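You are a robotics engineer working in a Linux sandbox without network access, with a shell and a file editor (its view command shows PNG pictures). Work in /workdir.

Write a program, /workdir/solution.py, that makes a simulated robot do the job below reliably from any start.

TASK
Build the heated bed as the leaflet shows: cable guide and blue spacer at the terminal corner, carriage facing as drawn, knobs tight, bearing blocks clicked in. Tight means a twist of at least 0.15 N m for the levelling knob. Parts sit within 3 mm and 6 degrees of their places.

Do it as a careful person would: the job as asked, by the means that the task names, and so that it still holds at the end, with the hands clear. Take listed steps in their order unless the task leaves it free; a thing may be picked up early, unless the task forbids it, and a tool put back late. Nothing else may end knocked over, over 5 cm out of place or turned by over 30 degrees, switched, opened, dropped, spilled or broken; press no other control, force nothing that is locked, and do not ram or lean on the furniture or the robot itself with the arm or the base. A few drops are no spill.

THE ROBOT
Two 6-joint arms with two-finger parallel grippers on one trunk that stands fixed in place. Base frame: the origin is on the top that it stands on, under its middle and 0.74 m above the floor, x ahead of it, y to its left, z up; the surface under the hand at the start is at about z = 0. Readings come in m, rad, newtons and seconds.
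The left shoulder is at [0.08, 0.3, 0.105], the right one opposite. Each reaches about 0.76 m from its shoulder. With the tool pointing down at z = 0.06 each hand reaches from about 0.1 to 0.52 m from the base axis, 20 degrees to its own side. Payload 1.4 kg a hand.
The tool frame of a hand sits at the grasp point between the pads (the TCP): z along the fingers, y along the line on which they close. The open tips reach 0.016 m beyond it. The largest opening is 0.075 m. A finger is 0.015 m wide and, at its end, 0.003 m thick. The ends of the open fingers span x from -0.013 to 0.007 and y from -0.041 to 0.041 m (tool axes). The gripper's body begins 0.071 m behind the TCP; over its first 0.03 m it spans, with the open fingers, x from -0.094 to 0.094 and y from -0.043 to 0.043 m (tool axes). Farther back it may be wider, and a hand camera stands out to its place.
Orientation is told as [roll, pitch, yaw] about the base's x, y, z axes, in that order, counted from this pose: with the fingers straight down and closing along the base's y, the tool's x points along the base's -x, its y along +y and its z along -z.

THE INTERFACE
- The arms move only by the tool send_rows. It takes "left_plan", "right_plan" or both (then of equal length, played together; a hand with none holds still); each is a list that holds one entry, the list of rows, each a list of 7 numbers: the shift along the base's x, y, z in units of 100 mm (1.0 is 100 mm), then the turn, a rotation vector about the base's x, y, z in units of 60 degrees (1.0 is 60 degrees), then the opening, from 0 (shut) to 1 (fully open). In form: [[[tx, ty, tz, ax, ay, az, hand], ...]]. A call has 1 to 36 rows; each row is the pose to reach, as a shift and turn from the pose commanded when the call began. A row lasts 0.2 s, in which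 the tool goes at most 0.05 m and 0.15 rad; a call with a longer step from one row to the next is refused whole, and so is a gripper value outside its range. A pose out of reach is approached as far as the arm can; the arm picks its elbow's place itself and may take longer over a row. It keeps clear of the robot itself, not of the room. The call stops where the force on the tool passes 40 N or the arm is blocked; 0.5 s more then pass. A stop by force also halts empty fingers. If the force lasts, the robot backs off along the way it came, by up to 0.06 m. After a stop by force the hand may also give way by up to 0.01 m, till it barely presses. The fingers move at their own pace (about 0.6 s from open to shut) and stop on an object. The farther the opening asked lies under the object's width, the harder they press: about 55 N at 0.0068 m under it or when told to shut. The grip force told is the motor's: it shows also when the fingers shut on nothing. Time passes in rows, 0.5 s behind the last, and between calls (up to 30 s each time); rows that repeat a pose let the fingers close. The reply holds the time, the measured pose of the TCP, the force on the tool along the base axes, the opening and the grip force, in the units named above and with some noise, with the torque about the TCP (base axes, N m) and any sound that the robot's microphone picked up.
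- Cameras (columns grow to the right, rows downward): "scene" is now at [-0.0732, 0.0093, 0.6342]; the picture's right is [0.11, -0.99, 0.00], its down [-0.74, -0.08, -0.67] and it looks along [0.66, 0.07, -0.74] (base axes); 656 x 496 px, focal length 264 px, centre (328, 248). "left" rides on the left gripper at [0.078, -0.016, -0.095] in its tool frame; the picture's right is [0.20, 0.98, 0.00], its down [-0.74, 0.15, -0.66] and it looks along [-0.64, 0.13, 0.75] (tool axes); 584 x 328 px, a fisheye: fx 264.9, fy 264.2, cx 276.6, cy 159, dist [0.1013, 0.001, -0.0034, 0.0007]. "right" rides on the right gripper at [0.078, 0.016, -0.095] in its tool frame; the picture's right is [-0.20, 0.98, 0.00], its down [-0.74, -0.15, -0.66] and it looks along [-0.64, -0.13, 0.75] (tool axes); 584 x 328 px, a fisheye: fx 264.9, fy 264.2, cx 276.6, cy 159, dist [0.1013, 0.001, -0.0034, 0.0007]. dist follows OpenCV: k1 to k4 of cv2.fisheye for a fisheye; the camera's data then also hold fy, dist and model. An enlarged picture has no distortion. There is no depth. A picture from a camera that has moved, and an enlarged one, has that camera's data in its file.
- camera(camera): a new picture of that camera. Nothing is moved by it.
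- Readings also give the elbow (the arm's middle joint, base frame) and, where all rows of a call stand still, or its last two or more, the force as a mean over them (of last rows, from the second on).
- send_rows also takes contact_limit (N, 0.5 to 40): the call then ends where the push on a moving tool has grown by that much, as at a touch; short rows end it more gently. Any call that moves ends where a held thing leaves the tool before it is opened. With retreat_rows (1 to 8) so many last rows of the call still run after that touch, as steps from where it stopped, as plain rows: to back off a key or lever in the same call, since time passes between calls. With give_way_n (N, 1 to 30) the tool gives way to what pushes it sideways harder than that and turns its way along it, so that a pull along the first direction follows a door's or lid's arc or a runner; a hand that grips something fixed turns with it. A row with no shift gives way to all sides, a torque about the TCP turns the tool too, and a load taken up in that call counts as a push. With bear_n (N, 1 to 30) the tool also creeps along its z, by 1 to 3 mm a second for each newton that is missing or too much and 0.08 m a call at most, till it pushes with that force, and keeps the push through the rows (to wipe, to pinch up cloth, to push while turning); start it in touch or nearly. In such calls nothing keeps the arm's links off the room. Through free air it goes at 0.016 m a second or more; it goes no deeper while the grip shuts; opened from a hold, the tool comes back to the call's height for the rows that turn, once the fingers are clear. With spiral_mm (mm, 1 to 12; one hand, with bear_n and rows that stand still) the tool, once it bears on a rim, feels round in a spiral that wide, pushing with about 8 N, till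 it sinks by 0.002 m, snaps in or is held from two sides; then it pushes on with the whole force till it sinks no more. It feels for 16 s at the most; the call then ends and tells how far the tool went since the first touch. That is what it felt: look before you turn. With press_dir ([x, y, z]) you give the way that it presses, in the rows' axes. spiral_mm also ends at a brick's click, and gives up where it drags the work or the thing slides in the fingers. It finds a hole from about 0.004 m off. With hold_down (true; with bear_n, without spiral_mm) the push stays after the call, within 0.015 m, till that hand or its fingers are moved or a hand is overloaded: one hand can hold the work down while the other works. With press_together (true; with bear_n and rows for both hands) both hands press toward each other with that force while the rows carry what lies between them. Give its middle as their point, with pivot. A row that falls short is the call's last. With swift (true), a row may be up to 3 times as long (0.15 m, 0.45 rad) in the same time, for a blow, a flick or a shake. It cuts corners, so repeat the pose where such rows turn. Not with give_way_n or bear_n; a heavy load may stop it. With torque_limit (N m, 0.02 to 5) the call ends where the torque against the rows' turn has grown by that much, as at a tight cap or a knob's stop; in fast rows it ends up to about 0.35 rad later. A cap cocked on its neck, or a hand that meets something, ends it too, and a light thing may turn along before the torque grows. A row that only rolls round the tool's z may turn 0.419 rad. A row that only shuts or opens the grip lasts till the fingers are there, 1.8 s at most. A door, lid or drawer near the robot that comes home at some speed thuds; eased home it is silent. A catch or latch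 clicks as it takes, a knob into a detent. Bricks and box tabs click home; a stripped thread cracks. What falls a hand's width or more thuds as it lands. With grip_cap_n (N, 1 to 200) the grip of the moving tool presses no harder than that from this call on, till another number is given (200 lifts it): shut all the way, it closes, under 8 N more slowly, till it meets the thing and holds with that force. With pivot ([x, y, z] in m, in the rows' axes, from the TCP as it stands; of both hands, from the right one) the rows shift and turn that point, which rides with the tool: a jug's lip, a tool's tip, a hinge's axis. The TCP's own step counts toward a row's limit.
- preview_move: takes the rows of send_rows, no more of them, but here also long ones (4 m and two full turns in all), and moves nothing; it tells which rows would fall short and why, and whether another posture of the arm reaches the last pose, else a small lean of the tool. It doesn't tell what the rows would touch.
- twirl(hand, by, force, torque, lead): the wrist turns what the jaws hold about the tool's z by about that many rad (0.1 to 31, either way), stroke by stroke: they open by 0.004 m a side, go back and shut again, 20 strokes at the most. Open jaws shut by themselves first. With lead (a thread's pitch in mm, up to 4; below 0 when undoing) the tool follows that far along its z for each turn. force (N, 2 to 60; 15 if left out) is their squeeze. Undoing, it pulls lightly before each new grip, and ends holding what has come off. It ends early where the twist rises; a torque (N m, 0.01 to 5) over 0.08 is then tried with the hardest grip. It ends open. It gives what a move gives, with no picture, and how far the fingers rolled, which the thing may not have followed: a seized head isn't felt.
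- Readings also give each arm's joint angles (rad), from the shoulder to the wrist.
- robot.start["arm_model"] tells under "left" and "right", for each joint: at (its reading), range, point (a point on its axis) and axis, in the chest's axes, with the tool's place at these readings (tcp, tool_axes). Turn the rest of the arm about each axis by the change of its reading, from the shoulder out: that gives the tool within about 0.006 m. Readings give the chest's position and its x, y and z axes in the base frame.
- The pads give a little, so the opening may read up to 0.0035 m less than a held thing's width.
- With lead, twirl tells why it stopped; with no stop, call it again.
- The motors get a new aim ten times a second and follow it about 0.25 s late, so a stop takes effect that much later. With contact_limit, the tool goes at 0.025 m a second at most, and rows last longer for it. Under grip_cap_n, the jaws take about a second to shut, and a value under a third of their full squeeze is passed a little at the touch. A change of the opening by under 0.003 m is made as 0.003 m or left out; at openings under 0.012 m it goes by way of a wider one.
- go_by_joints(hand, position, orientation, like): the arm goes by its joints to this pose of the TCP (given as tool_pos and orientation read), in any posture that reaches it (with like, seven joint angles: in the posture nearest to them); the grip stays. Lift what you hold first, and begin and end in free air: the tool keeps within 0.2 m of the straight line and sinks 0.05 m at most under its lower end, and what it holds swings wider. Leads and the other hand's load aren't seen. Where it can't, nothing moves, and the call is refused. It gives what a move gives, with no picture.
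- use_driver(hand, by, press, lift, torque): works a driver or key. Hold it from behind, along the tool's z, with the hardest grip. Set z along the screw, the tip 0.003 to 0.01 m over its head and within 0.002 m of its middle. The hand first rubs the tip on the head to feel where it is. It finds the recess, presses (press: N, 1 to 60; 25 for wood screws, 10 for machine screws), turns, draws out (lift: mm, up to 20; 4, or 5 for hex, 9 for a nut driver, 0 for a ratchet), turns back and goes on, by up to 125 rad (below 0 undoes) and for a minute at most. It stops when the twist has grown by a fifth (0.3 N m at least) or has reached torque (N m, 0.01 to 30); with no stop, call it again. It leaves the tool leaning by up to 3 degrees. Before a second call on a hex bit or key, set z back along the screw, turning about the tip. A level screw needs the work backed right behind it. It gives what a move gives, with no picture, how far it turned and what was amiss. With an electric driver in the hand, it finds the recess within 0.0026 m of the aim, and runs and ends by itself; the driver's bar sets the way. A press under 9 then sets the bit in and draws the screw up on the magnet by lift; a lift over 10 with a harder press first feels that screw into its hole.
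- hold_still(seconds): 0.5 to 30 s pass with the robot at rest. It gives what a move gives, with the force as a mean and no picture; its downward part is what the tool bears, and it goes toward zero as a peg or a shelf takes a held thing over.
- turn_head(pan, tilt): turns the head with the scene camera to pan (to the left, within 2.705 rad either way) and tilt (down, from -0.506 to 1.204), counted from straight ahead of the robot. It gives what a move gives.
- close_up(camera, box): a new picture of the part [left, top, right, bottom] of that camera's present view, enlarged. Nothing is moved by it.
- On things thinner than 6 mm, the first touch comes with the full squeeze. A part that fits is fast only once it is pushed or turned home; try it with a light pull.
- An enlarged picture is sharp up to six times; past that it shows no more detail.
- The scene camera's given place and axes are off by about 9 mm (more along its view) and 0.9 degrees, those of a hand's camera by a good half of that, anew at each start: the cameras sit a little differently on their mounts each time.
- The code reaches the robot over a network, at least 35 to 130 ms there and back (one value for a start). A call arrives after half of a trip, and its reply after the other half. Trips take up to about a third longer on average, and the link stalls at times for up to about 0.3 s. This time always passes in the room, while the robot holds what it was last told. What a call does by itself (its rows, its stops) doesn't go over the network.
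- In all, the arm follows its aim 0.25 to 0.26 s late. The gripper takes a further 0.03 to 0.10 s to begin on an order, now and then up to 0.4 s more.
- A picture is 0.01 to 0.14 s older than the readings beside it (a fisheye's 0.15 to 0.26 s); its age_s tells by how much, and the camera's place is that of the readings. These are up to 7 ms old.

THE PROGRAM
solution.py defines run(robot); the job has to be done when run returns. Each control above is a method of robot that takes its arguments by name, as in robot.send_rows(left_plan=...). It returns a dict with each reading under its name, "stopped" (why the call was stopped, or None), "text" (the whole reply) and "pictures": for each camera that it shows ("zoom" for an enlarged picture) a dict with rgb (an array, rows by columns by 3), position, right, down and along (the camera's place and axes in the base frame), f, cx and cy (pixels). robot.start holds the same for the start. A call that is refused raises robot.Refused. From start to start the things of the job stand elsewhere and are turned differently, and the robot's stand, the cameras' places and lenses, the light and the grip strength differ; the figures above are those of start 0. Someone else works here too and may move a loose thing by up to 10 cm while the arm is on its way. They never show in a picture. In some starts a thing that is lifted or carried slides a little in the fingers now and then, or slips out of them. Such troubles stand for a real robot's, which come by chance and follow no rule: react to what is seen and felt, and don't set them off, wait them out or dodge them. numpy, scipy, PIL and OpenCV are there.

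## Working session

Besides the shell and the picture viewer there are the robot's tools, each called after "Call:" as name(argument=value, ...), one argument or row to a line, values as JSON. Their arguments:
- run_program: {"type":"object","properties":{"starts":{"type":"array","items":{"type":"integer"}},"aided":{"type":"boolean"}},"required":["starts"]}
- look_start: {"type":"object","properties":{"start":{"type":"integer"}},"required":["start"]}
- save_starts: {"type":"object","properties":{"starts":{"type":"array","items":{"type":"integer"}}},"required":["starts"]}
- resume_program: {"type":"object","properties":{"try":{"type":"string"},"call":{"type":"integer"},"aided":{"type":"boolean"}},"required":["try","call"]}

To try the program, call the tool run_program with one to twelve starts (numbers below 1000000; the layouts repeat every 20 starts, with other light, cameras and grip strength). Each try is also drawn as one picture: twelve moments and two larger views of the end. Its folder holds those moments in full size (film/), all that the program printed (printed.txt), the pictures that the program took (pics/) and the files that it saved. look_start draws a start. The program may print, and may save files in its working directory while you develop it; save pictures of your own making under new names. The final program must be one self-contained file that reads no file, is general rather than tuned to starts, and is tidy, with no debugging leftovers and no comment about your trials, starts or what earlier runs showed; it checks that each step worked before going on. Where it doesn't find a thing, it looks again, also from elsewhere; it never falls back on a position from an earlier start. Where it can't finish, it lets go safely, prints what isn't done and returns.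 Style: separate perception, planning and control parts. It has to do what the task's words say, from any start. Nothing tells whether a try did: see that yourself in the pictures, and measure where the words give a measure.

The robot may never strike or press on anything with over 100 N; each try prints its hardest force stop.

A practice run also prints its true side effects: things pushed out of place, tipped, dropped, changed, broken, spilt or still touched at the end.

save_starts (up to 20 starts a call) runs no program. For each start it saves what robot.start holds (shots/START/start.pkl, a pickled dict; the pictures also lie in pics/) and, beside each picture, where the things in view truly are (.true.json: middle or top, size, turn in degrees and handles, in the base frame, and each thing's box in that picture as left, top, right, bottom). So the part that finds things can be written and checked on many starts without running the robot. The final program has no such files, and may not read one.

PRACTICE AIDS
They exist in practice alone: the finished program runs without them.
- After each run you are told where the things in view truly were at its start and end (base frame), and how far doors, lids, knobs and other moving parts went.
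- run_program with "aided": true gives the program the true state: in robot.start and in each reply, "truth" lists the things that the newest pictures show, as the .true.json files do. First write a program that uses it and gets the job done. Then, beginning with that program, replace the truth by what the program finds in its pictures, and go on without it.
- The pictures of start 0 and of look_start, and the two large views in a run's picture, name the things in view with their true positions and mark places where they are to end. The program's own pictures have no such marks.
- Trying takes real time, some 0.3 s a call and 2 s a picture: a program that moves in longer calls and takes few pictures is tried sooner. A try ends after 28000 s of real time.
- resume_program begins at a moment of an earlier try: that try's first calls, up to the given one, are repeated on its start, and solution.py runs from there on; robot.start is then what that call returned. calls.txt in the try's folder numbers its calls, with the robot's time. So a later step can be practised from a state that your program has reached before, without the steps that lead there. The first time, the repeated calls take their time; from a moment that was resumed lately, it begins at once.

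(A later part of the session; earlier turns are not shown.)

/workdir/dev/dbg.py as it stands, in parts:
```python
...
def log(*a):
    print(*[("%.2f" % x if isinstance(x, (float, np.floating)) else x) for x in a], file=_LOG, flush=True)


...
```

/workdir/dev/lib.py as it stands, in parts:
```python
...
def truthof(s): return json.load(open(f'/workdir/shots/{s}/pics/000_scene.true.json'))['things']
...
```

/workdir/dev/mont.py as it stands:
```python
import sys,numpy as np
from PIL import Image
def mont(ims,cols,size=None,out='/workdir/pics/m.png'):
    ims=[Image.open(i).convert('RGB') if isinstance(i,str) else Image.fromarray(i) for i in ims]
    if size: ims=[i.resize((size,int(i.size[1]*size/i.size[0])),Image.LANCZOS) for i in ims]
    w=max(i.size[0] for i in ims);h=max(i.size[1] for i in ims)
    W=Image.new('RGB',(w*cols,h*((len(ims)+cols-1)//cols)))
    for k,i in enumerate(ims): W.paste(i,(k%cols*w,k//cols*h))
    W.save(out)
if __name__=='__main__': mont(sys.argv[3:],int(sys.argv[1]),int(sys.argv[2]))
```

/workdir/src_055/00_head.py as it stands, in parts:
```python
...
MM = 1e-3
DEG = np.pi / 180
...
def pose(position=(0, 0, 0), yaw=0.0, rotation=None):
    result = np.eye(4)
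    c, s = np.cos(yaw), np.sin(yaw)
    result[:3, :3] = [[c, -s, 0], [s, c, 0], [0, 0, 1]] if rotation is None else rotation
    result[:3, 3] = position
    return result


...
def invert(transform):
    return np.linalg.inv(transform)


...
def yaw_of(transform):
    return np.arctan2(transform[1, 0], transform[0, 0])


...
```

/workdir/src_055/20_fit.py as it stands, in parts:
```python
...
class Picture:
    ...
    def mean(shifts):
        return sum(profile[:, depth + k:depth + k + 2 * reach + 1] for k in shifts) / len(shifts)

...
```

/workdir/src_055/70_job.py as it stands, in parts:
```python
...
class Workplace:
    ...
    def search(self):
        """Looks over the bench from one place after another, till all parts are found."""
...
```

View /workdir/pics/m.png

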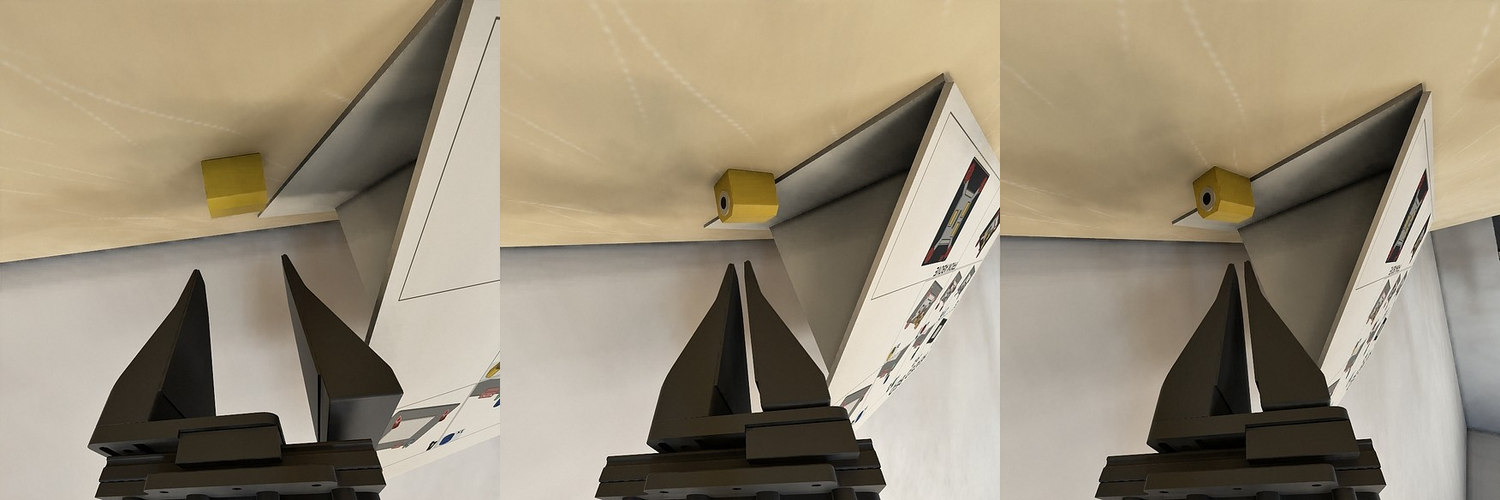

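```bash
cd /workdir && f=runs/056_start211/log.txt; n=$(grep -n "TROUBLE" $f | head -1 | cut -d: -f1); awk -v n=$n 'NR>=n-32 && NR<=n+3' $f | cut -c1-175 | grep -v "fit heated"; echo ...; awk -v n=$n 'NR>n' $f | grep "^stroke\|seat\|^sweep\|CHECKPOINT" | head -8 | cut -c1-150; awk -v n=$n 'NR<n' $f | grep "^stroke\|seat\|^sweep\|  down" | tail -16 | cut -c1-130
```

```text
   .974 t1050.0 r n15 lag[ 0.1 -0.6  0.3  0.1  0.2  2. ] at[ 235.2 -169.3   47.8] y-67.2 F[0.  4.2 0. ] w37.2/52 Tz0.08 {'swift': True, 'torque_limit': 0.2}  
   .975 t1051.8 r n1 lag[-0.2 -0.6  0.3  0.1  0.   1.9] at[ 235.4 -169.6   47.8] y-67.2 F[ 0.  -0.2  0.1] w54.3/0 Tz0.00   
   .976 t1054.5 r n11 lag[ 0.4 -0.1 -0.   0.7 -0.6  0.6] at[ 238.1 -172.1   48.6] y142.2 F[3.1 1.5 0.8] w54.3/0 Tz-0.06 {'swift': True}  
  fit knob ['d423'] [235.8 -171.5 26.0 | 0.0 0.0] -> [236.0 -170.8 26.0 | 7.9 0.7] 0.87 236 [0.04 0.06 0.06]
  fit knob ['d424'] [235.8 -171.5 26.0 | 10.0 0.0] -> [236.0 -170.8 26.0 | 7.9 0.7] 0.87 236 [0.04 0.06 0.06]
  fit knob ['d425'] [235.8 -171.5 26.0 | 20.0 0.0] -> [236.0 -170.8 26.0 | 7.9 0.7] 0.87 235 [0.04 0.06 0.06]
   .979 t1055.7 r n1 lag[ 0.1  0.7 -1.   0.8 -0.5  0.8] at[ 237.6 -172.1   46.8] y142.4 F[-4.8 -0.5 -1.9] w54.3/0 Tz-0.06   
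stroke 9 [ 236.04 -170.84   26.03] [-0.19  0.25  0.38 -0.15  0.14  0.13] []
   .980 t1057.4 r n1 lag[ 0.1  0.4 -0.8  0.6 -0.5  0.8] at[ 237.7 -172.1   46.6] y142.4 F[-2.8 -2.1  0.9] w37.2/52 Tz0.03 {'grip_cap_n': 200}  
   .981 t1062.4 r n14 lag[ 0.3 -0.7  0.   0.6  0.1  2.1] at[ 235.6 -170.3   46.7] y-67.3 F[5.4 3.8 0. ] w37.2/52 Tz0.14 {'swift': True, 'torque_limit': 0.2}  
   .982 t1063.8 r n1 lag[ 0.2 -0.8  0.1  0.5  0.1  2.1] at[ 235.8 -170.2   46.5] y-67.3 F[-0.7 -0.3 -0.5] w54.3/0 Tz-0.05   
   .983 t1066.5 r n11 lag[ 0.2 -0.5  0.3  0.5 -0.6  0.6] at[ 238.1 -170.8   48.2] y142.3 F[ 2.9  1.2 -0.4] w54.3/0 Tz-0.06 {'swift': True}  
  fit knob ['d426'] [236.0 -170.8 26.0 | 0.0 0.0] -> [237.0 -171.7 25.3 | 8.1 0.7] 0.86 232 [0.04 0.06 0.06]
  fit knob ['d427'] [236.0 -170.8 26.0 | 10.0 0.0] -> [237.0 -171.7 25.3 | 8.1 0.7] 0.86 232 [0.04 0.06 0.06]
  fit knob ['d428'] [236.0 -170.8 26.0 | 20.0 0.0] -> [237.0 -171.7 25.3 | 8.1 0.7] 0.86 232 [0.04 0.06 0.06]
   .986 t1067.9 r n1 lag[-0.1 -0.3  0.2  0.6 -0.6  0.7] at[ 238.5 -172.5   48.4] y142.4 F[2.6 2.2 1.6] w54.3/0 Tz0.03   
stroke 10 [ 237.   -171.67   25.31] [-0.15 -0.19 -1.93 -0.08  0.24  0.07] []
   .987 t1069.4 r n1 lag[-0.1 -0.3  0.1  0.5 -0.6  0.7] at[ 238.1 -173.    48.3] y142.4 F[1.7 1.6 1.1] w37.2/52 Tz-0.02 {'grip_cap_n': 200}  
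   .988 t1071.7 r n14 lag[0. 0. 0. 0. 0. 0.] at[ 236.1 -173.1   48.2] y66.6 F[-0.4  2.5  1. ] w37.2/52 Tz-0.13 {'swift': True, 'torque_limit': 0.2} stopped in row 6 (right han
   .989 t1072.5 r n1 lag[-0.1  0.  -0.2 -0.3 -0.   2.9] at[ 235.9 -173.1   48.2] y62.3 F[ 1.9 -0.9  0.1] w37.2/52 Tz0.30   
   .990 t1073.2 r n1 lag[-0.3 -0.  -0.2 -0.4  0.1  3.6] at[ 235.2 -172.5   48.2] y55.7 F[-1.7 -1.7 -0.3] w37.2/52 Tz0.35   
   .991 t1074.0 r n1 lag[-0.4  0.1 -0.3 -0.3  0.1  4. ] at[ 234.8 -172.3   48.2] y48.8 F[-2.4 -1.7  0.7] w37.2/52 Tz0.45   
   .992 t1074.8 r n1 lag[-0.6  0.1 -0.3 -0.3  0.1  4.1] at[ 234.  -171.8   48.2] y41.5 F[-1.9 -0.6  0.1] w37.2/52 Tz0.48   
   .993 t1075.5 r n1 lag[-0.1 -0.  -0.4 -0.1  0.1  1.3] at[ 234.2 -171.7   48.2] y41.5 F[-0.7 -0.8 -0.3] w37.2/52 Tz0.08   
   .994 t1076.5 r n1 lag[-0.1 -0.1 -0.4 -0.1  0.1  1.1] at[ 234.2 -171.6   48.2] y41.5 F[-0.6 -1.3 -0.6] w54.3/0 Tz0.06   
   .995 t1077.3 r n1 lag[-0.1 -0.4 -0.9  0.8  0.1  0.8] at[ 235.3 -170.3   73.9] y41.5 F[ 1.5  0.2 -1. ] w54.3/0 Tz0.01   
  fit knob ['d432'] [236.9 -170.3 24.6 | -89.7 0.9] -> [235.1 -170.7 25.8 | -93.0 1.2] 0.98 209 [0.05 0.06 0.08]
  fit knob ['d433'] [236.9 -170.3 24.6 | -79.7 0.9] -> [235.1 -170.7 25.8 | -93.1 1.2] 0.98 209 [0.05 0.06 0.08]
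  fit knob ['d434'] [236.9 -170.3 24.6 | -69.7 0.9] -> [235.1 -170.7 25.8 | -63.1 1.2] 0.99 210 [0.02 0.07 0.08]
  seat knob 3 [ 0.34 -1.78  3.43 -1.75 -1.16 26.59] 0.99
TROUBLE install the knob 3 has stuck before it is down 
CHECKPOINT trouble 997 calls 997 time 1077.30 real 1741
   .998 t1078.8 r n1 lag[-0.   0.  -0.4  0.1  0.1  1.1] at[ 235.3 -170.7   73.8] y41.4 F[ 0.9  0.3 -0.6] w54.3/0 Tz0.02   
   .999 t1079.8 r n1 lag[-0.1  0.  -0.4  0.1  0.1  1.2] at[ 235.2 -170.8   73.7] y41.4 F[-0.1 -0.7  0.2] w60.0/0 Tz0.01   
...
CHECKPOINT trouble 997 calls 997 time 1077.30 real 1741
  seat knob 3 [-0.01 -0.17  0.75 -0.92  0.01 26.82] 0.95
sweep right 30 8.00 2.76
stroke 0 [ 235.09 -169.51   24.53] [-0.63 -1.   -0.01 -0.34  0.33 -0.18] []
  seat knob 3 [ 0.03 -0.04  0.72  0.73 -0.88 19.19] 0.93
CHECKPOINT knob 3 calls 1022 time 1096.50 real 1771
CHECKPOINT held bearing block 2 calls 1039 time 1112.10 real 1790
  seat bearing block 2 [ 0.97  0.66  1.33  0.34  0.02 -0.39] 0.99
  seat knob 2 [ -0.04  -0.53   1.16  -0.38  -1.02 -10.65] 0.95
  down [-0.24 -0.59 -5.09 -0.21  0.2   0.12]
  seat knob 3 [-0.21 -0.38  6.3  -1.37 -0.55 29.45] 0.94
sweep right 30 8.00 3.76
stroke 0 [ 236.91 -173.     29.59] [ 0.87  0.29 -0.16  0.05  0.21  0.17] []
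stroke 1 [ 235.16 -172.66   28.99] [-0.16  0.58 -1.42 -0.16  0.15  0.02] []
stroke 2 [ 235.1  -172.5    28.89] [-1.   -1.44 -1.4  -0.2   0.39 -0.09] []
stroke 3 [ 235.82 -171.79   28.35] [-1.21 -0.88 -1.97 -0.31  0.59  0.2 ] []
stroke 4 [ 236.43 -172.69   27.68] [-1.13 -0.91 -1.12 -0.43  0.46  0.19] []
stroke 5 [ 235.97 -171.88   27.35] [-1.29 -0.84 -1.07 -0.29  0.33  0.21] []
stroke 6 [ 236.46 -172.12   26.93] [-0.91  0.09 -1.37 -0.03  0.54  0.02] []
stroke 7 [ 235.5  -172.36   26.53] [-1.65 -0.7  -1.07 -0.08  0.29  0.18] []
stroke 8 [ 235.78 -171.46   26.02] [-1.5  -0.75 -1.42 -0.36  0.72  0.19] []
stroke 9 [ 236.04 -170.84   26.03] [-0.19  0.25  0.38 -0.15  0.14  0.13] []
stroke 10 [ 237.   -171.67   25.31] [-0.15 -0.19 -1.93 -0.08  0.24  0.07] []
  seat knob 3 [ 0.34 -1.78  3.43 -1.75 -1.16 26.59] 0.99
```

```bash
cd /workdir && f=runs/056_start204/log.txt; n=$(grep -n "stopped\|force" $f | head -1 | cut -d: -f1); awk -v n=$n 'NR>=n-8 && NR<=n+4' $f | cut -c1-200
```

```text
   .485 t456.7 l n1 lag[ 0.1 -0.5  0.6 -0.6 -0.9 -0.6] at[240.4  37.1  47.4] y-157.5 F[ 2.4 -2.1  0.6] w54.2/0 Tz0.06   
   .486 t459.5 l n11 lag[ 0.2 -0.7  0.5  0.5 -0.4  0.2] at[234.9  29.   47. ] y51.9 F[ 1.9 -2.4 -0.2] w54.2/0 Tz-0.10 {'swift': True}  
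  fit knob ['d208'] [235.8 35.4 25.6 | 0.0 0.0] -> [236.0 35.5 25.3 | 8.4 1.1] 0.95 229 [0.04 0.05 0.06]
  fit knob ['d209'] [235.8 35.4 25.6 | 10.0 0.0] -> [236.0 35.5 25.3 | 8.4 1.1] 0.95 229 [0.04 0.05 0.06]
  fit knob ['d210'] [235.8 35.4 25.6 | 20.0 0.0] -> [236.0 35.5 25.3 | 8.4 1.1] 0.95 229 [0.04 0.05 0.06]
   .489 t460.8 l n1 lag[-0.2 -0.5  0.4  0.2  0.3  0.4] at[235.2  34.3  47.8] y52.2 F[ 3.2 -4.1  0.8] w54.2/0 Tz-0.05   
stroke 10 [235.96  35.51  25.34] [-0.33 -0.13 -1.26 -0.01  0.35  0.27] []
   .490 t462.3 l n1 lag[-0.2 -0.5  0.4  0.3  0.3  0.3] at[235.2  34.5  47.6] y52.3 F[-0.2 -1.5 -0.7] w37.2/50 Tz-0.05 {'grip_cap_n': 200}  
   .491 t465.1 l n15 lag[0. 0. 0. 0. 0. 0.] at[235.8  37.3  47.6] y-18.2 F[ 2.2  0.7 -0.7] w37.2/50 Tz-0.10 {'swift': True, 'torque_limit': 0.2} stopped in row 7 (left hand): the torque grew by the am
   .492 t465.8 l n1 lag[ 0.2  0.1 -0.1 -0.9  0.2 -2.4] at[235.8  37.1  47.5] y-19.9 F[-0.5  0.7  1.9] w37.2/51 Tz0.22   
   .493 t466.6 l n1 lag[ 0.2  0.3 -0.3 -0.9 -0.  -3.2] at[235.7  37.4  47.4] y-26.6 F[-2.2  3.7 -0.2] w37.2/50 Tz0.36   
   .494 t467.3 l n1 lag[ 0.3  0.3 -0.3 -0.9 -0.1 -3.9] at[235.8  37.5  47.4] y-33.3 F[-1.2  1.  -0.3] w37.2/50 Tz0.48   
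   .495 t468.1 l n1 lag[ 0.4  0.3 -0.4 -0.8 -0.2 -4.4] at[236.5  38.4  47.1] y-40.2 F[ 0.3 -0.8  0.5] w37.2/51 Tz0.63   
```

```bash
cd /workdir && f=runs/056_start204/log.txt; grep -n "stopped" $f | grep -v "torque grew\|torque_limit" | cut -c1-260; n=$(grep -n "stopped" $f | grep -v "torque grew\|torque_limit" | head -1 | cut -d: -f1); awk -v n=$n 'NR>=n-9 && NR<=n+4' $f | cut -c1-150
```

```text
1280:   .1053 t1079.1 r n3 lag[0. 0. 0. 0. 0. 0.] at[ 301.5 -113.8   53.1] y-16.3 F[-1.   0.   1.9] w21.1/37 Tz0.04  stopped in row 1 (right hand): the force on the tool passed its limit at 40 N (the reading ['heard: snap']
   .1044 t1072.2 r n1 lag[-0.2  1.1  1.3 -1.9 -0.8  0.6] at[ 301.9 -113.7   57.7] y-16.1 F[-1.4  2.2  7.7] w20.8/36 Tz-0.12   
   .1045 t1073.0 r n1 lag[-0.3  2.   1.6 -2.4 -0.9  0.9] at[ 301.9 -113.7   57.1] y-16.1 F[-0.7  0.3 12.4] w20.8/36 Tz-0.09   
   .1046 t1073.8 r n1 lag[-0.4  2.7  2.2 -3.2 -1.   1.1] at[ 302.3 -113.4   56.9] y-16.1 F[-6.  -1.8 14.8] w20.8/36 Tz-0.08   
   .1047 t1074.5 r n1 lag[-0.5  3.5  2.6 -3.9 -1.1  1.6] at[ 302.2 -113.5   56.7] y-16.1 F[-5.9 -1.8 17.6] w20.8/36 Tz-0.12   
   .1048 t1075.3 r n1 lag[-0.5  4.2  3.1 -4.6 -1.1  2. ] at[ 302.2 -113.6   55.9] y-16.1 F[-5.6 -1.8 22.4] w20.8/36 Tz-0.09   
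   .1049 t1076.1 r n1 lag[-0.6  4.5  3.7 -5.5 -1.3  2.2] at[ 301.6 -114.    53.7] y-16.3 F[-5.1 -0.2 25.7] w20.8/36 Tz-0.03   
   .1050 t1076.9 r n1 lag[-0.6  5.1  4.3 -6.5 -1.2  2.4] at[ 301.3 -114.1   53.2] y-16.3 F[-6.8 -0.8 27.9] w20.8/36 Tz-0.05   
   .1051 t1077.7 r n1 lag[-0.6  5.9  4.5 -7.3 -1.1  2.8] at[ 300.  -115.    51.4] y-16.3 F[-9.3 -1.5 32.1] w20.8/36 Tz-0.05   
   .1052 t1078.5 r n1 lag[-0.6  6.7  5.1 -8.6 -1.1  3. ] at[ 300.  -114.9   51. ] y-16.3 F[-10.   -2.   36.9] w20.8/36 Tz-0.08   
   .1053 t1079.1 r n3 lag[0. 0. 0. 0. 0. 0.] at[ 301.5 -113.8   53.1] y-16.3 F[-1.   0.   1.9] w21.1/37 Tz0.04  stopped in row 1 (right hand): the for
  pressed True [ 0.66  0.45  1.14 -0.6   0.74 -0.25]
   .1054 t1079.8 r n1 lag[ 0.1 -0.3  0.  -0.1 -0.1  0.4] at[ 301.6 -113.7   53.2] y-16.3 F[-0.5 -1.3  2.3] w21.1/36 Tz0.02   
   .1055 t1081.0 r n1 lag[-0.  -0.4  0.  -0.1 -0.2  0.4] at[ 301.7 -113.7   52.9] y-16.3 F[-0.8 -1.   1.5] w27.9/0 Tz0.04   
   .1056 t1081.9 r n1 lag[ 0.1 -1.7 -1.3  1.  -0.   0.3] at[ 299.4 -115.5   61.5] y-16.3 F[-0.1  0.2 -3.4] w27.9/0 Tz0.01   
```

```bash
cd /workdir && f=runs/056_start210/log.txt; grep -n "TROUBLE\|^leg\|STALL\|threaded\|pressed\|  seat" $f | cut -c1-150 | sed -n '8,75p'
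```

```text
176:leg orange spacer 3 left 0 22.00 [364.3 -96.1 0.0 | 0.0 0.0]  [300.6 150.7 4.0 | -34.7 0.0] 0.55 0.04
210:  threaded [-0.51  0.51 -6.16  0.89  1.54  0.2 ]
222:  seat orange spacer 3 [-1.14 -0.27  0.78  0.29 -0.28 -0.  ] 0.94
224:leg orange spacer 1 right 0 28.00 [419.2 -80.1 0.0 | 0.0 0.0]  [498.3 13.2 4.0 | 40.3 0.0] 0.52 -0.10
263:  threaded [ 0.29 -0.18 -2.54 -1.14  1.41  0.01]
277:  seat orange spacer 1 [ 0.01 -0.65  0.41  0.76  0.24 -0.  ] 0.93
280:leg orange spacer 2 right 0 8.00 [292.7 -245.3 0.0 | 0.0 0.0]  [330.5 -14.5 4.0 | 55.0 0.0] 0.94 0.31
314:  STALL [ -0.33  -0.41 -28.76]
330:  STALL [ -0.34  -0.92 -30.06]
351:  STALL [ -1.16  -1.43 -30.36]
365:  STALL [ -0.67  -0.12 -30.26]
387:  STALL [ -0.92  -1.29 -29.07]
403:  STALL [ -0.94  -1.7  -30.13]
418:  STALL [ -1.1   -0.64 -29.66]
437:  STALL [  0.19   0.21 -29.81]
439:TROUBLE install the orange spacer 2 does not go on 
459:leg orange spacer 2 right 0 8.00 [284.3 -225.2 0.0 | 0.0 0.0]  [330.5 -17.1 4.0 | 40.3 0.0] 0.93 0.29
498:  STALL [ -0.37  -0.6  -28.53]
515:  STALL [ -0.47  -1.21 -28.97]
532:  STALL [ -1.64  -1.61 -29.35]
547:  STALL [ -0.99  -1.52 -30.2 ]
565:  STALL [ -2.54  -1.7  -29.03]
579:  STALL [ -0.89  -1.43 -29.39]
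596:  threaded [-1.25  0.23 -2.76 -0.59 -0.22  0.43]
611:  seat orange spacer 2 [ 0.27 -0.45 -0.16  0.74  0.04 -0.  ] 0.96
619:  seat cable guide [-0.42 -1.12  0.75 -0.21  0.23  0.6 ] 0.86
620:leg carriage left 90 8.00 [344.0 392.0 0.0 | 25.0 0.0]  [399.0 83.0 22.0 | -79.9 0.0] 0.61 0.80
626:leg carriage left 90 8.00 [342.1 392.8 0.0 | -63.4 0.0]  [399.0 83.0 22.0 | -79.9 0.0] 0.91 0.80
642:TROUBLE install the left hand was stopped: stopped in row 3 (left hand): the held thing left the tool; the commanded pose is now the measured one 
655:  seat carriage [ 1.26  2.51 -2.53  0.08  0.67  0.02] 0.11
665:leg carriage left 90 22.00 [344.0 388.0 0.0 | 25.0 0.0]  [399.4 82.1 22.0 | -79.6 0.0] -0.05 0.52
671:leg carriage left 90 22.00 [344.5 389.9 0.0 | -63.2 0.0]  [399.4 82.1 22.0 | -79.6 0.0] 0.64 0.52
720:  seat carriage [ 0.49 -0.46  0.92 -0.03  0.05  0.25] 0.80
722:leg knob 1 right 0 8.00 [410.5 -158.8 -0.0 | 15.0 0.0] relay [260.0 -25.0 0.0 | 60.0 0.0] 0.92 0.94
754:leg knob 1 left 0 8.00 [260.6 -25.1 0.0 | 60.1 0.0]  [467.8 180.4 25.0 | 40.2 0.0] 0.94 0.68
803:  seat knob 1 [-0.12  0.14  5.08 -0.74 -0.79  0.1 ] 1.00
913:  seat knob 1 [ 0.09  0.1   0.13 -0.8   0.51  9.09] 0.89
916:leg knob 4 right 0 8.00 [478.9 -183.4 0.0 | 15.0 0.0] relay [260.0 -50.0 0.0 | 60.0 0.0] 0.94 0.94
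948:leg knob 4 left 0 8.00 [260.7 -52.6 0.0 | 59.8 0.0]  [300.8 152.6 25.0 | -49.6 0.0] 0.94 0.90
997:  seat knob 4 [-0.39 -0.3   5.92 -0.79  1.12 29.84] 1.00
1115:  seat knob 4 [-0.11 -0.24  0.82 -0.48  0.59 23.73] 0.96
1117:leg knob 2 right 0 28.00 [380.5 -310.1 0.0 | 15.0 0.0]  [498.5 14.9 25.0 | -19.6 0.0] 0.48 -0.33
1166:  seat knob 2 [ 1.14  0.9   4.44 -0.57  0.71 -0.42] 1.00
1455:  seat knob 2 [ 0.1  -0.01  0.52 -0.71 -0.61 11.68] 0.99
1458:leg knob 3 right 0 8.00 [232.7 -298.6 -0.0 | 15.0 0.0]  [330.1 -12.4 25.0 | 39.6 0.0] 0.82 0.91
1504:  seat knob 3 [-0.03 -0.3   5.96 -1.1  -0.66 29.81] 0.94
1619:  seat knob 3 [ 0.04 -0.15  0.71 -0.67 -0.37 18.68] 0.96
1621:leg bearing block 1 right 90 28.00 [486.1 -104.6 0.0 | 90.0 0.0]  [415.1 122.3 25.0 | -79.9 0.0] 0.44 -1.02
1690:  STALL [ 0.55 -0.68 -4.94]
1728:  STALL [-0.31  0.28 -5.78]
1776:  pressed True [ 0.38  0.8  -1.09 -0.45  0.94 -0.1 ]
1783:  seat bearing block 1 [ 0.03 -0.61  0.67  0.06  0.08 -0.03] 0.63
1785:leg bearing block 2 right 0 28.00 [520.0 -275.1 -0.0 | 0.0 0.0]  [370.4 115.0 25.0 | 99.7 0.0] -0.28 -0.50
1848:  pressed False [ 2.75 -1.48 -0.88 -1.21  0.27 -0.11]
1859:  seat bearing block 2 [ 0.3  -0.18  2.14  0.13 -0.3  -0.1 ] 0.93
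1860:TROUBLE install the bearing block 2 has not clicked in 
1872:  seat bearing block 2 [ 0.18 -0.67  2.8   0.14  0.05  0.3 ] 0.88
1889:  pressed True [ 0.67  0.14 -0.71  0.43  0.44  0.1 ]
1896:  seat bearing block 2 [ 0.52 -1.17  1.68 -0.15  0.2   0.1 ] 0.88
1898:leg bearing block 3 right 0 15.00 [507.1 -274.2 0.0 | 165.0 0.0]  [404.7 47.7 25.0 | 99.9 0.0] 0.81 -0.43
1903:TROUBLE install the bearing block is not seen where it was 
1909:leg bearing block 3 right 90 42.00 [656.5 -215.3 0.0 | 90.0 0.0] relay [485.0 -100.0 0.0 | -60.0 0.0] 0.14 0.15
1959:leg bearing block 3 right 90 15.00 [486.7 -99.3 0.0 | -60.0 0.0]  [404.7 47.7 25.0 | -80.1 0.0] 0.86 -0.31
2013:  pressed True [ 0.81 -0.25 -0.26 -0.25  0.4   0.02]
2020:  seat bearing block 3 [ 0.06 -0.44  1.08 -0.21 -0.28 -0.17] 0.92
2028:  seat bearing block 1 [ 0.12 -1.16  1.66 -0.62 -0.03 -0.14] 0.96
2034:  seat bearing block 2 [ 0.4  -1.02  1.68  0.01  0.07  0.07] 0.89
2040:  seat bearing block 3 [-0.3  -0.07  1.37  0.45 -0.13  0.48] 0.91
```

```bash
cd /workdir && f=runs/056_start210/log.txt; awk 'NR>=296 && NR<=352' $f | cut -c1-190; awk 'NR>=580 && NR<=611' $f | grep -v "^   \." | cut -c1-190
```

```text
   .250 t252.1 r n2 lag[-0.2  0.4  0.5 -0.4 -0.5 -0.5] at[329.7 -14.8  67. ] y55.0 F[0.7 1.7 1.4] w14.8/6 Tz-0.07   
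  fit orange spacer ['d095'] [332.1 -12.4 46.1 | 55.0 0.2] -> [331.3 -11.9 46.9 | 55.0 1.0] 0.99 95 [0.08 0.04 0.1 ]
  in tool [1.0 -0.0 21.2 | 180.0 171.9] -> [0.9 0.9 20.4 | 180.0 171.6] [-0.07  0.93  0.8   0.98  0.31  0.  ]
  fit heated bed ['d096'] [399.4 84.0 0.0 | -80.0 0.0] -> [399.4 82.0 -0.3 | -79.9 0.4] 1.00 230 [0.1  0.15 0.21]
  fit heated bed ['d097', 'd098'] [399.4 82.0 -0.3 | -79.9 0.4] -> [399.3 81.7 -0.1 | -79.9 0.3] 0.98 638 [0.05 0.08 0.07]
   .254 t253.8 r n2 lag[ 0.2 -1.4  0.6 -0.7  0.6 -0.5] at[329.3 -19.8  54.5] y55.0 F[4.1 3.3 0.4] w14.8/6 Tz-0.04   
  fit orange spacer ['d099'] [330.3 -17.5 34.3 | 55.2 0.4] -> [330.3 -17.4 34.3 | 55.2 0.2] 0.95 105 [0.08 0.04 0.09]
  in tool [0.9 0.9 20.4 | 180.0 171.6] -> [0.8 0.9 20.4 | 180.0 171.7] [ 0.1   0.01  0.01 -0.01 -0.15  0.  ]
  fit heated bed ['d100'] [399.3 81.7 0.0 | -79.9 0.0] -> [399.0 82.0 0.4 | -79.8 0.4] 0.99 229 [0.1  0.14 0.2 ]
  fit heated bed ['d101', 'd102'] [399.0 82.0 0.4 | -79.8 0.4] -> [398.9 81.7 0.8 | -79.8 0.5] 0.98 519 [0.05 0.09 0.08]
   .258 t255.3 r n1 lag[ 0.2 -1.   0.3 -0.3  0.4  0.2] at[329.9 -19.   57.2] y55.2 F[4.7 4.7 1.3] w14.8/6 Tz0.08   
   .259 t256.1 r n1 lag[-0.2  0.6 -0.7  0.9 -0.4  0.2] at[329.4 -19.1  55.8] y55.2 F[-1.9 -1.5  0. ] w14.8/6 Tz0.00   
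  centred [  0.07  -0.08 -31.65]
   .260 t257.0 r n1 lag[-0.2  0.7  0.5 -0.3 -0.5  0.2] at[330.3 -18.   55.2] y55.2 F[0.2 0.6 1.9] w14.8/6 Tz-0.01   
   .261 t257.8 r n1 lag[-0.2  0.7  0.4 -0.4 -0.4  0.3] at[329.5 -19.   53.8] y55.2 F[0.5 0.4 1.2] w14.8/7 Tz0.03   
   .262 t258.6 r n1 lag[-0.2  0.8  0.5 -0.6 -0.4  0.3] at[329.7 -18.8  53.1] y55.2 F[-0.3  0.7  4.6] w14.8/6 Tz0.03   
   .263 t259.5 r n1 lag[-0.2  0.9  0.7 -0.8 -0.5  0.3] at[329.7 -18.8  53.2] y55.2 F[0.8 0.6 3.5] w14.8/6 Tz0.05   
   .264 t260.3 r n1 lag[-0.2  0.9  0.9 -0.9 -0.5  0.3] at[329.7 -18.8  52.9] y55.2 F[1.1 1.8 7.1] w14.8/7 Tz0.04   
  STALL [ -0.33  -0.41 -28.76]
   .265 t261.1 r n1 lag[-0.2 -0.8 -0.7  0.4 -0.3  0.2] at[328.6 -20.   63. ] y55.1 F[ 1.6  3.3 -1.2] w14.8/7 Tz0.03   
   .266 t262.2 r n2 lag[-0.   0.5  0.6 -0.5  0.3 -0. ] at[329.7 -17.2  58.8] y55.2 F[1.8 1.6 1.5] w14.8/6 Tz0.06   
  fit orange spacer ['d103'] [331.2 -14.3 38.4 | 55.2 0.8] -> [331.2 -14.4 38.4 | 55.2 0.8] 0.90 90 [0.09 0.04 0.1 ]
  in tool [0.8 0.9 20.4 | 180.0 171.7] -> [0.9 0.9 20.3 | 180.0 171.6] [-0.1   0.    0.08 -0.01  0.07 -0.  ]
  fit heated bed ['d104'] [398.9 81.7 0.0 | -79.8 0.0] -> [399.0 82.1 -0.7 | -79.7 0.3] 1.00 234 [0.1  0.15 0.2 ]
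  fit heated bed ['d105', 'd106'] [399.0 82.1 -0.7 | -79.7 0.3] -> [398.9 81.8 -0.4 | -79.7 0.4] 0.98 592 [0.05 0.08 0.07]
   .270 t263.8 r n1 lag[-0.4 -0.6  0.6 -0.5 -0.4 -0.3] at[328.9 -18.3  56.1] y55.6 F[-2.  -1.2  0.1] w14.8/6 Tz-0.04   
   .271 t264.6 r n1 lag[-0.2  0.6 -0.7  0.6 -0.4  0.1] at[329.5 -19.9  55.7] y55.1 F[-3.4 -3.5 -0.4] w14.8/6 Tz0.02   
   .272 t265.5 r n1 lag[ 0.2  0.7 -0.8  0.7 -0.4 -0.5] at[329.3 -19.2  55.8] y55.2 F[-2.  -2.8 -0.8] w14.8/6 Tz-0.01   
  centred [  0.37   0.07 -32.68]
   .273 t266.3 r n1 lag[ 0.2  0.6  0.6 -0.5 -0.4 -0.5] at[330.5 -17.6  54.8] y55.2 F[0.4 0.3 1.9] w14.8/6 Tz-0.05   
   .274 t267.2 r n1 lag[-0.4  0.7  0.5 -0.5 -0.6 -0.3] at[329.8 -18.6  53.3] y55.4 F[-2.5 -1.8  2.9] w14.8/6 Tz0.06   
   .275 t268.0 r n1 lag[-0.2  0.7  0.6 -0.8 -0.3  0.4] at[329.8 -18.5  53.4] y55.4 F[-0.6  0.3  3.8] w14.8/6 Tz-0.02   
   .276 t268.9 r n1 lag[-0.2  0.7  1.  -1.   0.5  0.1] at[330.2 -17.9  53.2] y55.1 F[0.2 0.7 3.7] w14.8/6 Tz0.04   
   .277 t269.7 r n1 lag[-0.2  0.8  1.2 -1.   0.6 -0.6] at[329.9 -18.3  53.1] y55.1 F[1.2 1.3 7.5] w14.8/7 Tz-0.03   
  STALL [ -0.34  -0.92 -30.06]
   .278 t270.5 r n1 lag[-0.2 -1.  -1.3  0.8  0.4 -0.6] at[328.7 -20.1  60.3] y55.1 F[-0.3 -0.3 -3.4] w14.8/6 Tz0.00   
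   .279 t271.4 r n1 lag[-0.3 -0.7 -1.2  0.9 -0.5 -0.5] at[330.5 -18.1  65.7] y55.1 F[ 0.   1.8 -1.4] w14.8/6 Tz-0.03   
   .280 t272.4 r n2 lag[-0.2  0.8  0.4 -0.3 -0.4 -0.3] at[331.3 -16.8  60.4] y55.3 F[0.5 0.4 2.7] w14.8/6 Tz-0.01   
  fit orange spacer ['d107'] [333.1 -13.7 40.4 | 55.4 1.3] -> [333.0 -13.7 40.5 | 55.4 1.1] 0.96 94 [0.09 0.04 0.1 ]
  in tool [0.9 0.9 20.3 | 180.0 171.6] -> [1.0 0.9 20.2 | 180.0 171.4] [-0.06 -0.01  0.08 -0.19  0.22 -0.  ]
  fit heated bed ['d108'] [398.9 81.8 0.0 | -79.7 0.0] -> [399.4 82.1 -0.7 | -79.9 0.4] 1.00 238 [0.1  0.15 0.2 ]
  fit heated bed ['d109', 'd110'] [399.4 82.1 -0.7 | -79.9 0.4] -> [399.2 81.8 -0.3 | -79.9 0.4] 0.97 618 [0.05 0.08 0.07]
   .284 t273.9 r n1 lag[-0.2 -0.6  0.1 -0.2 -0.4  0.4] at[329.4 -19.   55.6] y55.3 F[4.1 5.3 1.5] w14.8/6 Tz0.00   
   .285 t274.7 r n1 lag[-0.2  0.5 -0.8  0.7 -0.3  0.2] at[329.5 -19.3  55.4] y55.0 F[-3.4 -4.2 -2. ] w14.8/6 Tz0.06   
   .286 t275.6 r n1 lag[-0.3  0.5 -0.1  0.7  0.2 -0.5] at[330.  -20.2  55.3] y55.0 F[1.1 1.1 1.3] w14.8/7 Tz-0.02   
   .287 t276.5 r n1 lag[-0.2  0.6 -0.2  0.8 -0.5 -0.4] at[329.5 -20.2  55.4] y55.1 F[-0.8 -0.1 -0.8] w14.8/6 Tz0.04   
   .288 t277.4 r n1 lag[-0.3  0.5 -0.6  0.5 -0.6 -0.3] at[329.8 -19.9  55.8] y55.2 F[-4.8 -5.2 -1.7] w14.8/6 Tz0.03   
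   .289 t278.3 r n1 lag[-0.3 -0.6  0.1 -0.1 -0.6  0.1] at[330.9 -18.5  56.6] y55.1 F[3.8 3.7 0.1] w14.8/6 Tz0.02   
  centred [ -1.81  -1.48 -33.55]
   .290 t279.1 r n1 lag[-0.1  0.6  0.2  0.6 -0.3  0.1] at[329.8 -18.4  55.7] y55.0 F[0.  0.2 1.8] w14.8/6 Tz-0.02   
   .291 t280.0 r n1 lag[ 0.1  0.5  0.5 -0.5  0.3 -0. ] at[330.4 -18.4  55.2] y55.0 F[0.  0.3 1.1] w14.8/6 Tz0.00   
   .292 t280.8 r n1 lag[-0.3 -0.6  0.6 -0.3 -0.6 -0.5] at[330.4 -18.4  54.2] y55.1 F[2.1 3.4 0.6] w14.8/6 Tz-0.02   
   .293 t281.7 r n1 lag[-0.3 -0.5  0.7 -0.3 -0.7 -0.5] at[330.4 -18.4  54.2] y55.1 F[2.  2.2 1.8] w14.8/6 Tz-0.02   
   .294 t282.6 r n1 lag[-0.3  0.6  0.8  0.8 -0.4 -0.3] at[329.4 -18.2  53.3] y55.4 F[0.8 0.  3.3] w14.8/6 Tz0.02   
   .295 t283.4 r n1 lag[-0.3  0.7  1.1 -0.5  0.6  0.1] at[330.3 -18.5  53.4] y55.0 F[1.4 3.2 5.6] w14.8/6 Tz0.02   
  STALL [ -1.16  -1.43 -30.36]
   .296 t284.3 r n1 lag[-0.2 -1.  -0.6  0.4  0.4  0. ] at[331.2 -18.7  65. ] y54.9 F[ 0.6 -0.7 -3.1] w14.8/6 Tz0.01   
  fit orange spacer ['d164'] [332.9 -13.5 39.0 | 40.5 0.9] -> [332.9 -13.4 38.9 | 40.5 0.7] 0.90 88 [0.09 0.04 0.11]
  in tool [3.3 0.7 20.4 | -179.9 171.3] -> [3.3 0.7 20.6 | -179.9 171.1] [ 0.04 -0.02 -0.15  0.04  0.21 -0.  ]
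  fit heated bed ['d165'] [399.1 82.0 0.0 | -79.9 0.0] -> [399.2 82.0 -0.1 | -79.9 0.3] 1.00 229 [0.09 0.15 0.27]
  fit heated bed ['d166', 'd167'] [399.2 82.0 -0.1 | -79.9 0.3] -> [399.0 81.6 0.3 | -79.9 0.2] 0.98 573 [0.03 0.08 0.06]
  centred [  0.06   0.33 -32.35]
  fit orange spacer ['d168'] [328.6 -18.2 30.8 | 40.5 0.3] -> [329.0 -17.6 31.1 | 40.5 0.7] 0.90 150 [0.04 0.02 0.05]
  in tool [3.3 0.7 20.6 | -179.9 171.1] -> [3.6 0.7 20.1 | -179.9 171.2] [ 0.75  0.13  0.3  -0.5  -0.16 -0.  ]
  threaded [-1.25  0.23 -2.76 -0.59 -0.22  0.43]
  down [-0.1   0.89  0.59 -0.01  0.01  0.04]
  fit heated bed ['d169'] [399.0 81.6 0.0 | -79.9 0.0] -> [399.5 82.5 2.0 | -79.7 0.4] 1.00 218 [0.1  0.17 0.26]
  fit heated bed ['d170', 'd171'] [399.5 82.5 2.0 | -79.7 0.4] -> [399.5 82.0 2.1 | -79.7 0.4] 0.75 382 [0.04 0.09 0.11]
  fit orange spacer ['d172'] [331.0 -16.8 5.2 | -79.7 0.4] -> [330.6 -17.2 5.0 | -79.7 1.1] 0.96 126 [0.03 0.06 0.14]
  seat orange spacer 2 [ 0.27 -0.45 -0.16  0.74  0.04 -0.  ] 0.96
```

```bash
cd /workdir && cat > dev/t25.py <<'EOF'
import re,glob,sys,numpy as np
np.set_printoptions(precision=2,suppress=True,linewidth=170)
rows=[]
for d in sorted(sum((glob.glob('/workdir/runs/%s*'%r) for r in sys.argv[1:]),[])):
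    leg=None;st=0;first=None
    for l in open(d+'/log.txt'):
        m=re.match(r'leg (.*?) (right|left) (\S+) (\S+) .*\] +(relay)? ?\[(\S+) (\S+) \S+ \| (\S+)',l)
        if m: leg=m.groups();st=0
        if l.startswith('  STALL'): st+=1
        if l.startswith('  threaded') and leg:
            v=np.array(l.strip()[10:-1].split(),float)
            if v[2]<-1.6 and v[2]>-8: rows.append((d[-12:],leg[0][:4],leg[1],float(leg[3]),st,v,np.hypot(float(leg[5])-60,float(leg[6])+300*(1 if leg[1]=='right' else -1))))
for kind in ('oran','blue','cabl'):
    for side in('right','left'):
        R=[r for r in rows if r[1]==kind and r[2]==side]
        if R:
            V=np.array([r[5] for r in R]);print(kind,side,len(R),'mean',V.mean(0),'sd',V.std(0)[:2],'stalls',np.bincount([r[4] for r in R]))
for r in rows:
    if r[4]>=2: print(r[:5],r[5],round(r[6]))
EOF
python3 dev/t25.py 048 050 055 056
```

```text
oran right 70 mean [-0.44 -0.01 -3.57 -0.25  0.    0.01] sd [0.6  0.44] stalls [51  9  8  0  1  0  1]
oran left 28 mean [-0.52  0.07 -3.24  0.34  0.    0.05] sd [0.62 0.5 ] stalls [25  0  3]
blue right 10 mean [ 0.27  0.09 -3.63 -0.09 -1.02 -0.02] sd [0.69 0.41] stalls [7 2 1]
blue left 23 mean [-0.06 -0.13 -3.33 -0.25  0.85 -0.03] sd [0.88 0.39] stalls [17  4  1  0  0  1]
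cabl right 6 mean [ 0.28 -0.08 -3.96 -0.27  0.01 -0.15] sd [0.66 0.37] stalls [5 1]
cabl left 27 mean [ 0.04 -0.14 -3.58 -0.19 -0.14 -0.01] sd [0.38 0.45] stalls [22  1  2  1  1]
('048_start140', 'oran', 'left', 15.0, 2) [-1.39  0.48 -2.75  0.21 -0.45  0.02] 230
('048_start140', 'oran', 'right', 8.0, 2) [ 0.46 -0.53 -3.9  -0.62 -0.35  0.01] 369
('048_start142', 'oran', 'left', 8.0, 2) [-1.1  -0.4  -2.22  0.28 -0.25 -0.09] 222
('048_start143', 'oran', 'left', 15.0, 2) [-0.74 -0.21 -4.25  0.9  -0.5   0.11] 231
('048_start146', 'blue', 'right', 22.0, 2) [-0.46 -0.05 -4.7  -0.19  1.6   0.21] 488
('048_start148', 'oran', 'right', 0.0, 2) [-1.65  0.22 -4.47  0.08 -0.32 -0.15] 383
('048_start152', 'blue', 'left', 22.0, 2) [ 0.43 -0.53 -2.71  0.51  1.12 -0.13] 236
('048_start155', 'oran', 'right', 28.0, 2) [ 1.26 -0.41 -2.84 -0.62  1.46 -0.09] 534
('048_start155', 'oran', 'right', 28.0, 2) [ 1.39 -0.18 -7.55 -0.45  1.8  -0.04] 534
('048_start157', 'cabl', 'left', 15.0, 2) [ 0.29 -0.29 -4.03  0.12 -0.29 -0.19] 347
('048_start157', 'oran', 'right', 8.0, 2) [-1.02  0.28 -3.29  0.04 -0.22  0.2 ] 421
('055_start173', 'cabl', 'left', 8.0, 2) [ 0.61 -0.8  -5.19 -0.59 -0.38 -0.26] 379
('055_start199', 'cabl', 'left', 8.0, 4) [ 0.93 -0.74 -4.62 -0.93 -0.   -0.18] 233
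('056_start205', 'blue', 'left', 22.0, 5) [ 1.67  0.2  -3.89  0.08  0.33  0.  ] 198
('056_start209', 'oran', 'right', 28.0, 2) [ 0.16 -0.24 -2.35 -1.24  1.26 -0.06] 504
('056_start209', 'oran', 'right', 8.0, 2) [-0.36  0.15 -2.72 -0.46 -0.2   0.01] 355
('056_start210', 'oran', 'right', 8.0, 6) [-1.25  0.23 -2.76 -0.59 -0.22  0.43] 391
('056_start211', 'cabl', 'left', 22.0, 3) [ 0.45  0.43 -2.13 -0.2  -0.34 -0.21] 456
('056_start211', 'oran', 'right', 8.0, 2) [ -0.96  -0.19  -3.92  -1.16 -13.3    0.06] 369
('056_start211', 'oran', 'right', 8.0, 4) [ 0.81 -0.93 -3.6   0.11  0.24 -0.01] 369
```

```bash
cd /workdir && cat > dev/t26.py <<'EOF'
from lib import *
import re
out=[]
for d in sorted(sum((glob.glob('/workdir/runs/%s*'%r) for r in sys.argv[1:]),[])):
    s=int(d.split('start')[1]);T={t['name']:t for t in truthof(s%20)}
    txt=open(d+'/log.txt').read()
    b=re.search(r'^bed \S+ \[(\S+) (\S+) \S+ \| (\S+)',txt,re.M);l=re.search(r'^leaflet \[(\S+) (\S+) \S+ \| (\S+)',txt,re.M)
    if not l: print(d,'none');continue
    P=lambda m:pose([float(m[1])*MM,float(m[2])*MM,0],float(m[3])*DEG)
    tp=lambda t:pose([*t['centre'][:2],0],t['yaw']*DEG)
    true=invert(tp(T['heated bed']))@tp(T['leaflet'])@pose(yaw=90*DEG)@pose([-.0965,0,0])
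    e=invert(true)@invert(P(b))@P(l);out.append([*e[:2,3]/MM,yaw_of(e)/DEG]);print(s%20,s,np.array(out[-1]),end=';')
print();print(np.mean(out,0),np.std(out,0))
EOF
cd dev && python3 t26.py 048 055 056; sed -n '/^def surface_map/,/^def find_leaflet/p' ../src/30_find.py
```

```text
0 140 [-0.39  4.41 -0.4 ];2 142 [ 2.16 -3.38 -0.2 ];3 143 [ 1.01  8.79 -2.3 ];6 146 [ 5.76 -3.04  1.3 ];8 148 [ 4.12  5.32 -0.  ];12 152 [ 1.37 11.3   0.4 ];13 153 [ 4.8   1.61 -0.5 ];14 154 [2.5 5.1 0. ];15 155 [1.09 0.7  0.1 ];16 156 [ 3.61  4.1  -0.4 ];17 157 [ 0.8   9.06 -1.6 ];18 158 [2.56 0.49 0.1 ];11 171 [ 1.37 -0.83 -0.5 ];13 173 [ 1.82  0.89 -0.9 ];17 177 [ 2.98 -1.28  0.1 ];6 186 [ 1.68 -3.93  1.3 ];7 187 [ 0.35  8.04 -1.3 ];8 188 [ 2.13 -3.51 -0.1 ];9 189 [-0.81  2.8   0.6 ];13 193 [ 4.02 -2.29  0.7 ];19 199 [ 3.28  1.06 -0.1 ];0 200 [5.31 7.6  0.3 ];1 201 [ 5.77  6.19 -1.5 ];2 202 [ 2.07  5.   -1.1 ];3 203 [ 3.17  1.83 -0.5 ];4 204 [0.97 8.83 1.  ];5 205 [ 2.15 -8.04  0.1 ];6 206 [4.62 1.56 1.2 ];7 207 [2.45 3.69 0.7 ];8 208 [ 2.78 -4.84 -1.  ];9 209 [ 3.35 10.19 -0.7 ];10 210 [ 1.5   1.64 -0.2 ];11 211 [ 0.73 -2.78 -0.4 ];
[ 2.46  2.31 -0.18] [1.64 4.79 0.84]
def surface_map(picture, camera, blockers):
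    """The bench from above: for each cell, whether it is black, pale or bare table (1), not so (-1) or unseen (0)."""
    points = apply(invert(camera), bench_grid())
    pixels = np.clip(picture.pixels(points), 0, picture.size - 1)
    columns, rows = np.moveaxis(pixels.astype(int), -1, 0)
    seen = picture.shows(points) & (picture.cover(blockers)[rows, columns] == 0) & (points[..., 2] < picture.f * 0.004)
    rgb = picture.colours(pixels)
    warm = ramp(warmth(rgb), 0.12, 0.2)
    bare = rgb.mean(-1)[seen & (warm > 0.5)]
    black = ramp(rgb.mean(-1) / (np.median(bare) if len(bare) else 170), 0.42, 0.3)
    classes = np.stack([black, (1 - black) * (1 - warm), (1 - black) * warm])
    return ((2 * classes - 1) * seen).astype(np.float32)


def bed_plan(x, y):
    side = np.maximum(abs(x), abs(y))
    return [(side > 0.068) & (side < 0.106), 0.5 * (side < 0.058), (side > 0.114) & (side < 0.135)]


def plan_gap(solids, x, y):
    """How far points of a plan lie outside the solids' footprints."""
    return np.min([solid.distance(np.stack([x, y, np.full_like(x, solid.centre[2])], -1)) for solid in solids], axis=0)


def carriage_plan(x, y):
    gap = plan_gap(CARRIAGE.plate, x, y)
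    return [0 * x, 0 * x, ((gap > 4 * MM) & (gap < 20 * MM)) * 0.6 - (gap < 0)]


def fallen_carriage_plan(x, y):
    """The carriage told by its black frames and clamp alone, whatever it lies on."""
    walls = plan_gap(CARRIAGE.frames, x, y)
    black = (walls > -2.9 * MM) & (walls < 2 * MM) | (plan_gap([CARRIAGE.clamp], x, y) < 1.5 * MM)
    return [np.where(black, 2.0, -1.0 * (plan_gap(CARRIAGE.plate, x, y) < 0)), 0 * x, 0 * x]


def leaflet_plan(x, y):
    sheet = (abs(y) < 0.2) & (x > 0) & (x < 0.03)
    around = ((abs(y) < 0.25) & (x < 0) & (x > -0.03)) | ((abs(abs(y) - 0.245) < 0.025) & (abs(x) < 0.03))
    return [0 * x, sheet, around]


def match_plan(surfaces, plan, radius, yaws):
    """The pose at which a plan view fits the surface map best, and the share of it that does."""
    steps = np.arange(-int(radius / CELL), int(radius / CELL) + 1) * CELL
    x, y = np.meshgrid(steps, steps, indexing="ij")
    best = (-np.inf, None)
    for yaw in yaws:
        kernels = np.array(plan(x * np.cos(yaw) + y * np.sin(yaw), y * np.cos(yaw) - x * np.sin(yaw)), np.float32)
        scores = sum(cv2.filter2D(surface, -1, kernel, borderType=cv2.BORDER_CONSTANT)
                     for surface, kernel in zip(surfaces, kernels) if kernel.any()) / abs(kernels).sum()
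        if scores.max() > best[0]:
            cell = np.unravel_index(scores.argmax(), scores.shape)
            best = (scores.max(), pose([*(BENCH_ZONE[0] + CELL * np.array(cell)), 0], yaw))
    return best[1], best[0]


def terminal_shown(picture, bed):
    """How red the picture is where a bed of the camera's frame has its terminal."""
    top = apply(bed, np.array([[(x, y, 12) for x in range(-58, -32, 4) for y in (96, 106)]]) * MM)
    return (RED(picture.colours(picture.pixels(top))) * picture.shows(top)).mean()


def fit_flat(shape, picture, guess, blockers, leeway):
    """Fits the bed or the carriage from a guess in the camera's frame that may be a centimetre off."""
    reach = int(np.clip(12 * MM * picture.f / np.linalg.norm(guess[:3, 3]), 9, 40))
    return fit_pose([picture], guess, shape.outline, blockers, leeway, (reach, reach, max(6, reach // 2), 5, 3, 3))


def find_flat(shape, picture, camera, blockers, leeway, yaw=None):
    """Searches a picture for the bed or the carriage; returns its fit in the camera's frame, or None.

    Which way it faces is told from the picture, unless its yaw is roughly known.
    """
    plan = bed_plan if shape is BED else carriage_plan
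    rough, share = match_plan(surface_map(picture, camera, blockers), plan, 0.19, np.arange(0, 90, 5) * DEG)
    if share < 0.15:
        return None
    guesses = [rough @ pose(yaw=quarter * 90 * DEG) for quarter in range(4)]
    fits = [fit_flat(shape, picture, invert(camera) @ guess, blockers, leeway)
            for guess in guesses if yaw is None or abs(wrap(yaw_of(guess) - yaw)) <= 45 * DEG]
    merits = np.array([terminal_shown(picture, fit.pose) if shape is BED else fit.support for fit in fits])
    best = fits[merits.argmax()]
    clear = np.count_nonzero(merits > merits.max() - (0.3 if shape is BED else 0.06)) == 1
    return best if clear and best.support > 0.55 and best.count > 60 else None


def find_fallen_carriage(picture, camera, blockers, bed):
    """The fit in the camera's frame of a carriage that lies across the bed, or None."""
    fits = []
    for height in (8 * MM, 20 * MM):
        surfaces = surface_map(picture, raised(camera, -height), blockers)
        surfaces *= np.linalg.norm(bench_grid() - bed[:3, 3], axis=-1) < 0.3
        rough = raised(match_plan(surfaces, fallen_carriage_plan, 0.14, np.arange(0, 360, 6) * DEG)[0], height)
        fits.append(fit_flat(CARRIAGE, picture, invert(camera) @ rough, blockers, leeway(10, 8, 5, 5)))
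    best = max(fits, key=lambda fit: fit.support)
    return best if best.support > 0.55 and best.count > 60 else None


def find_leaflet(surfaces):
```

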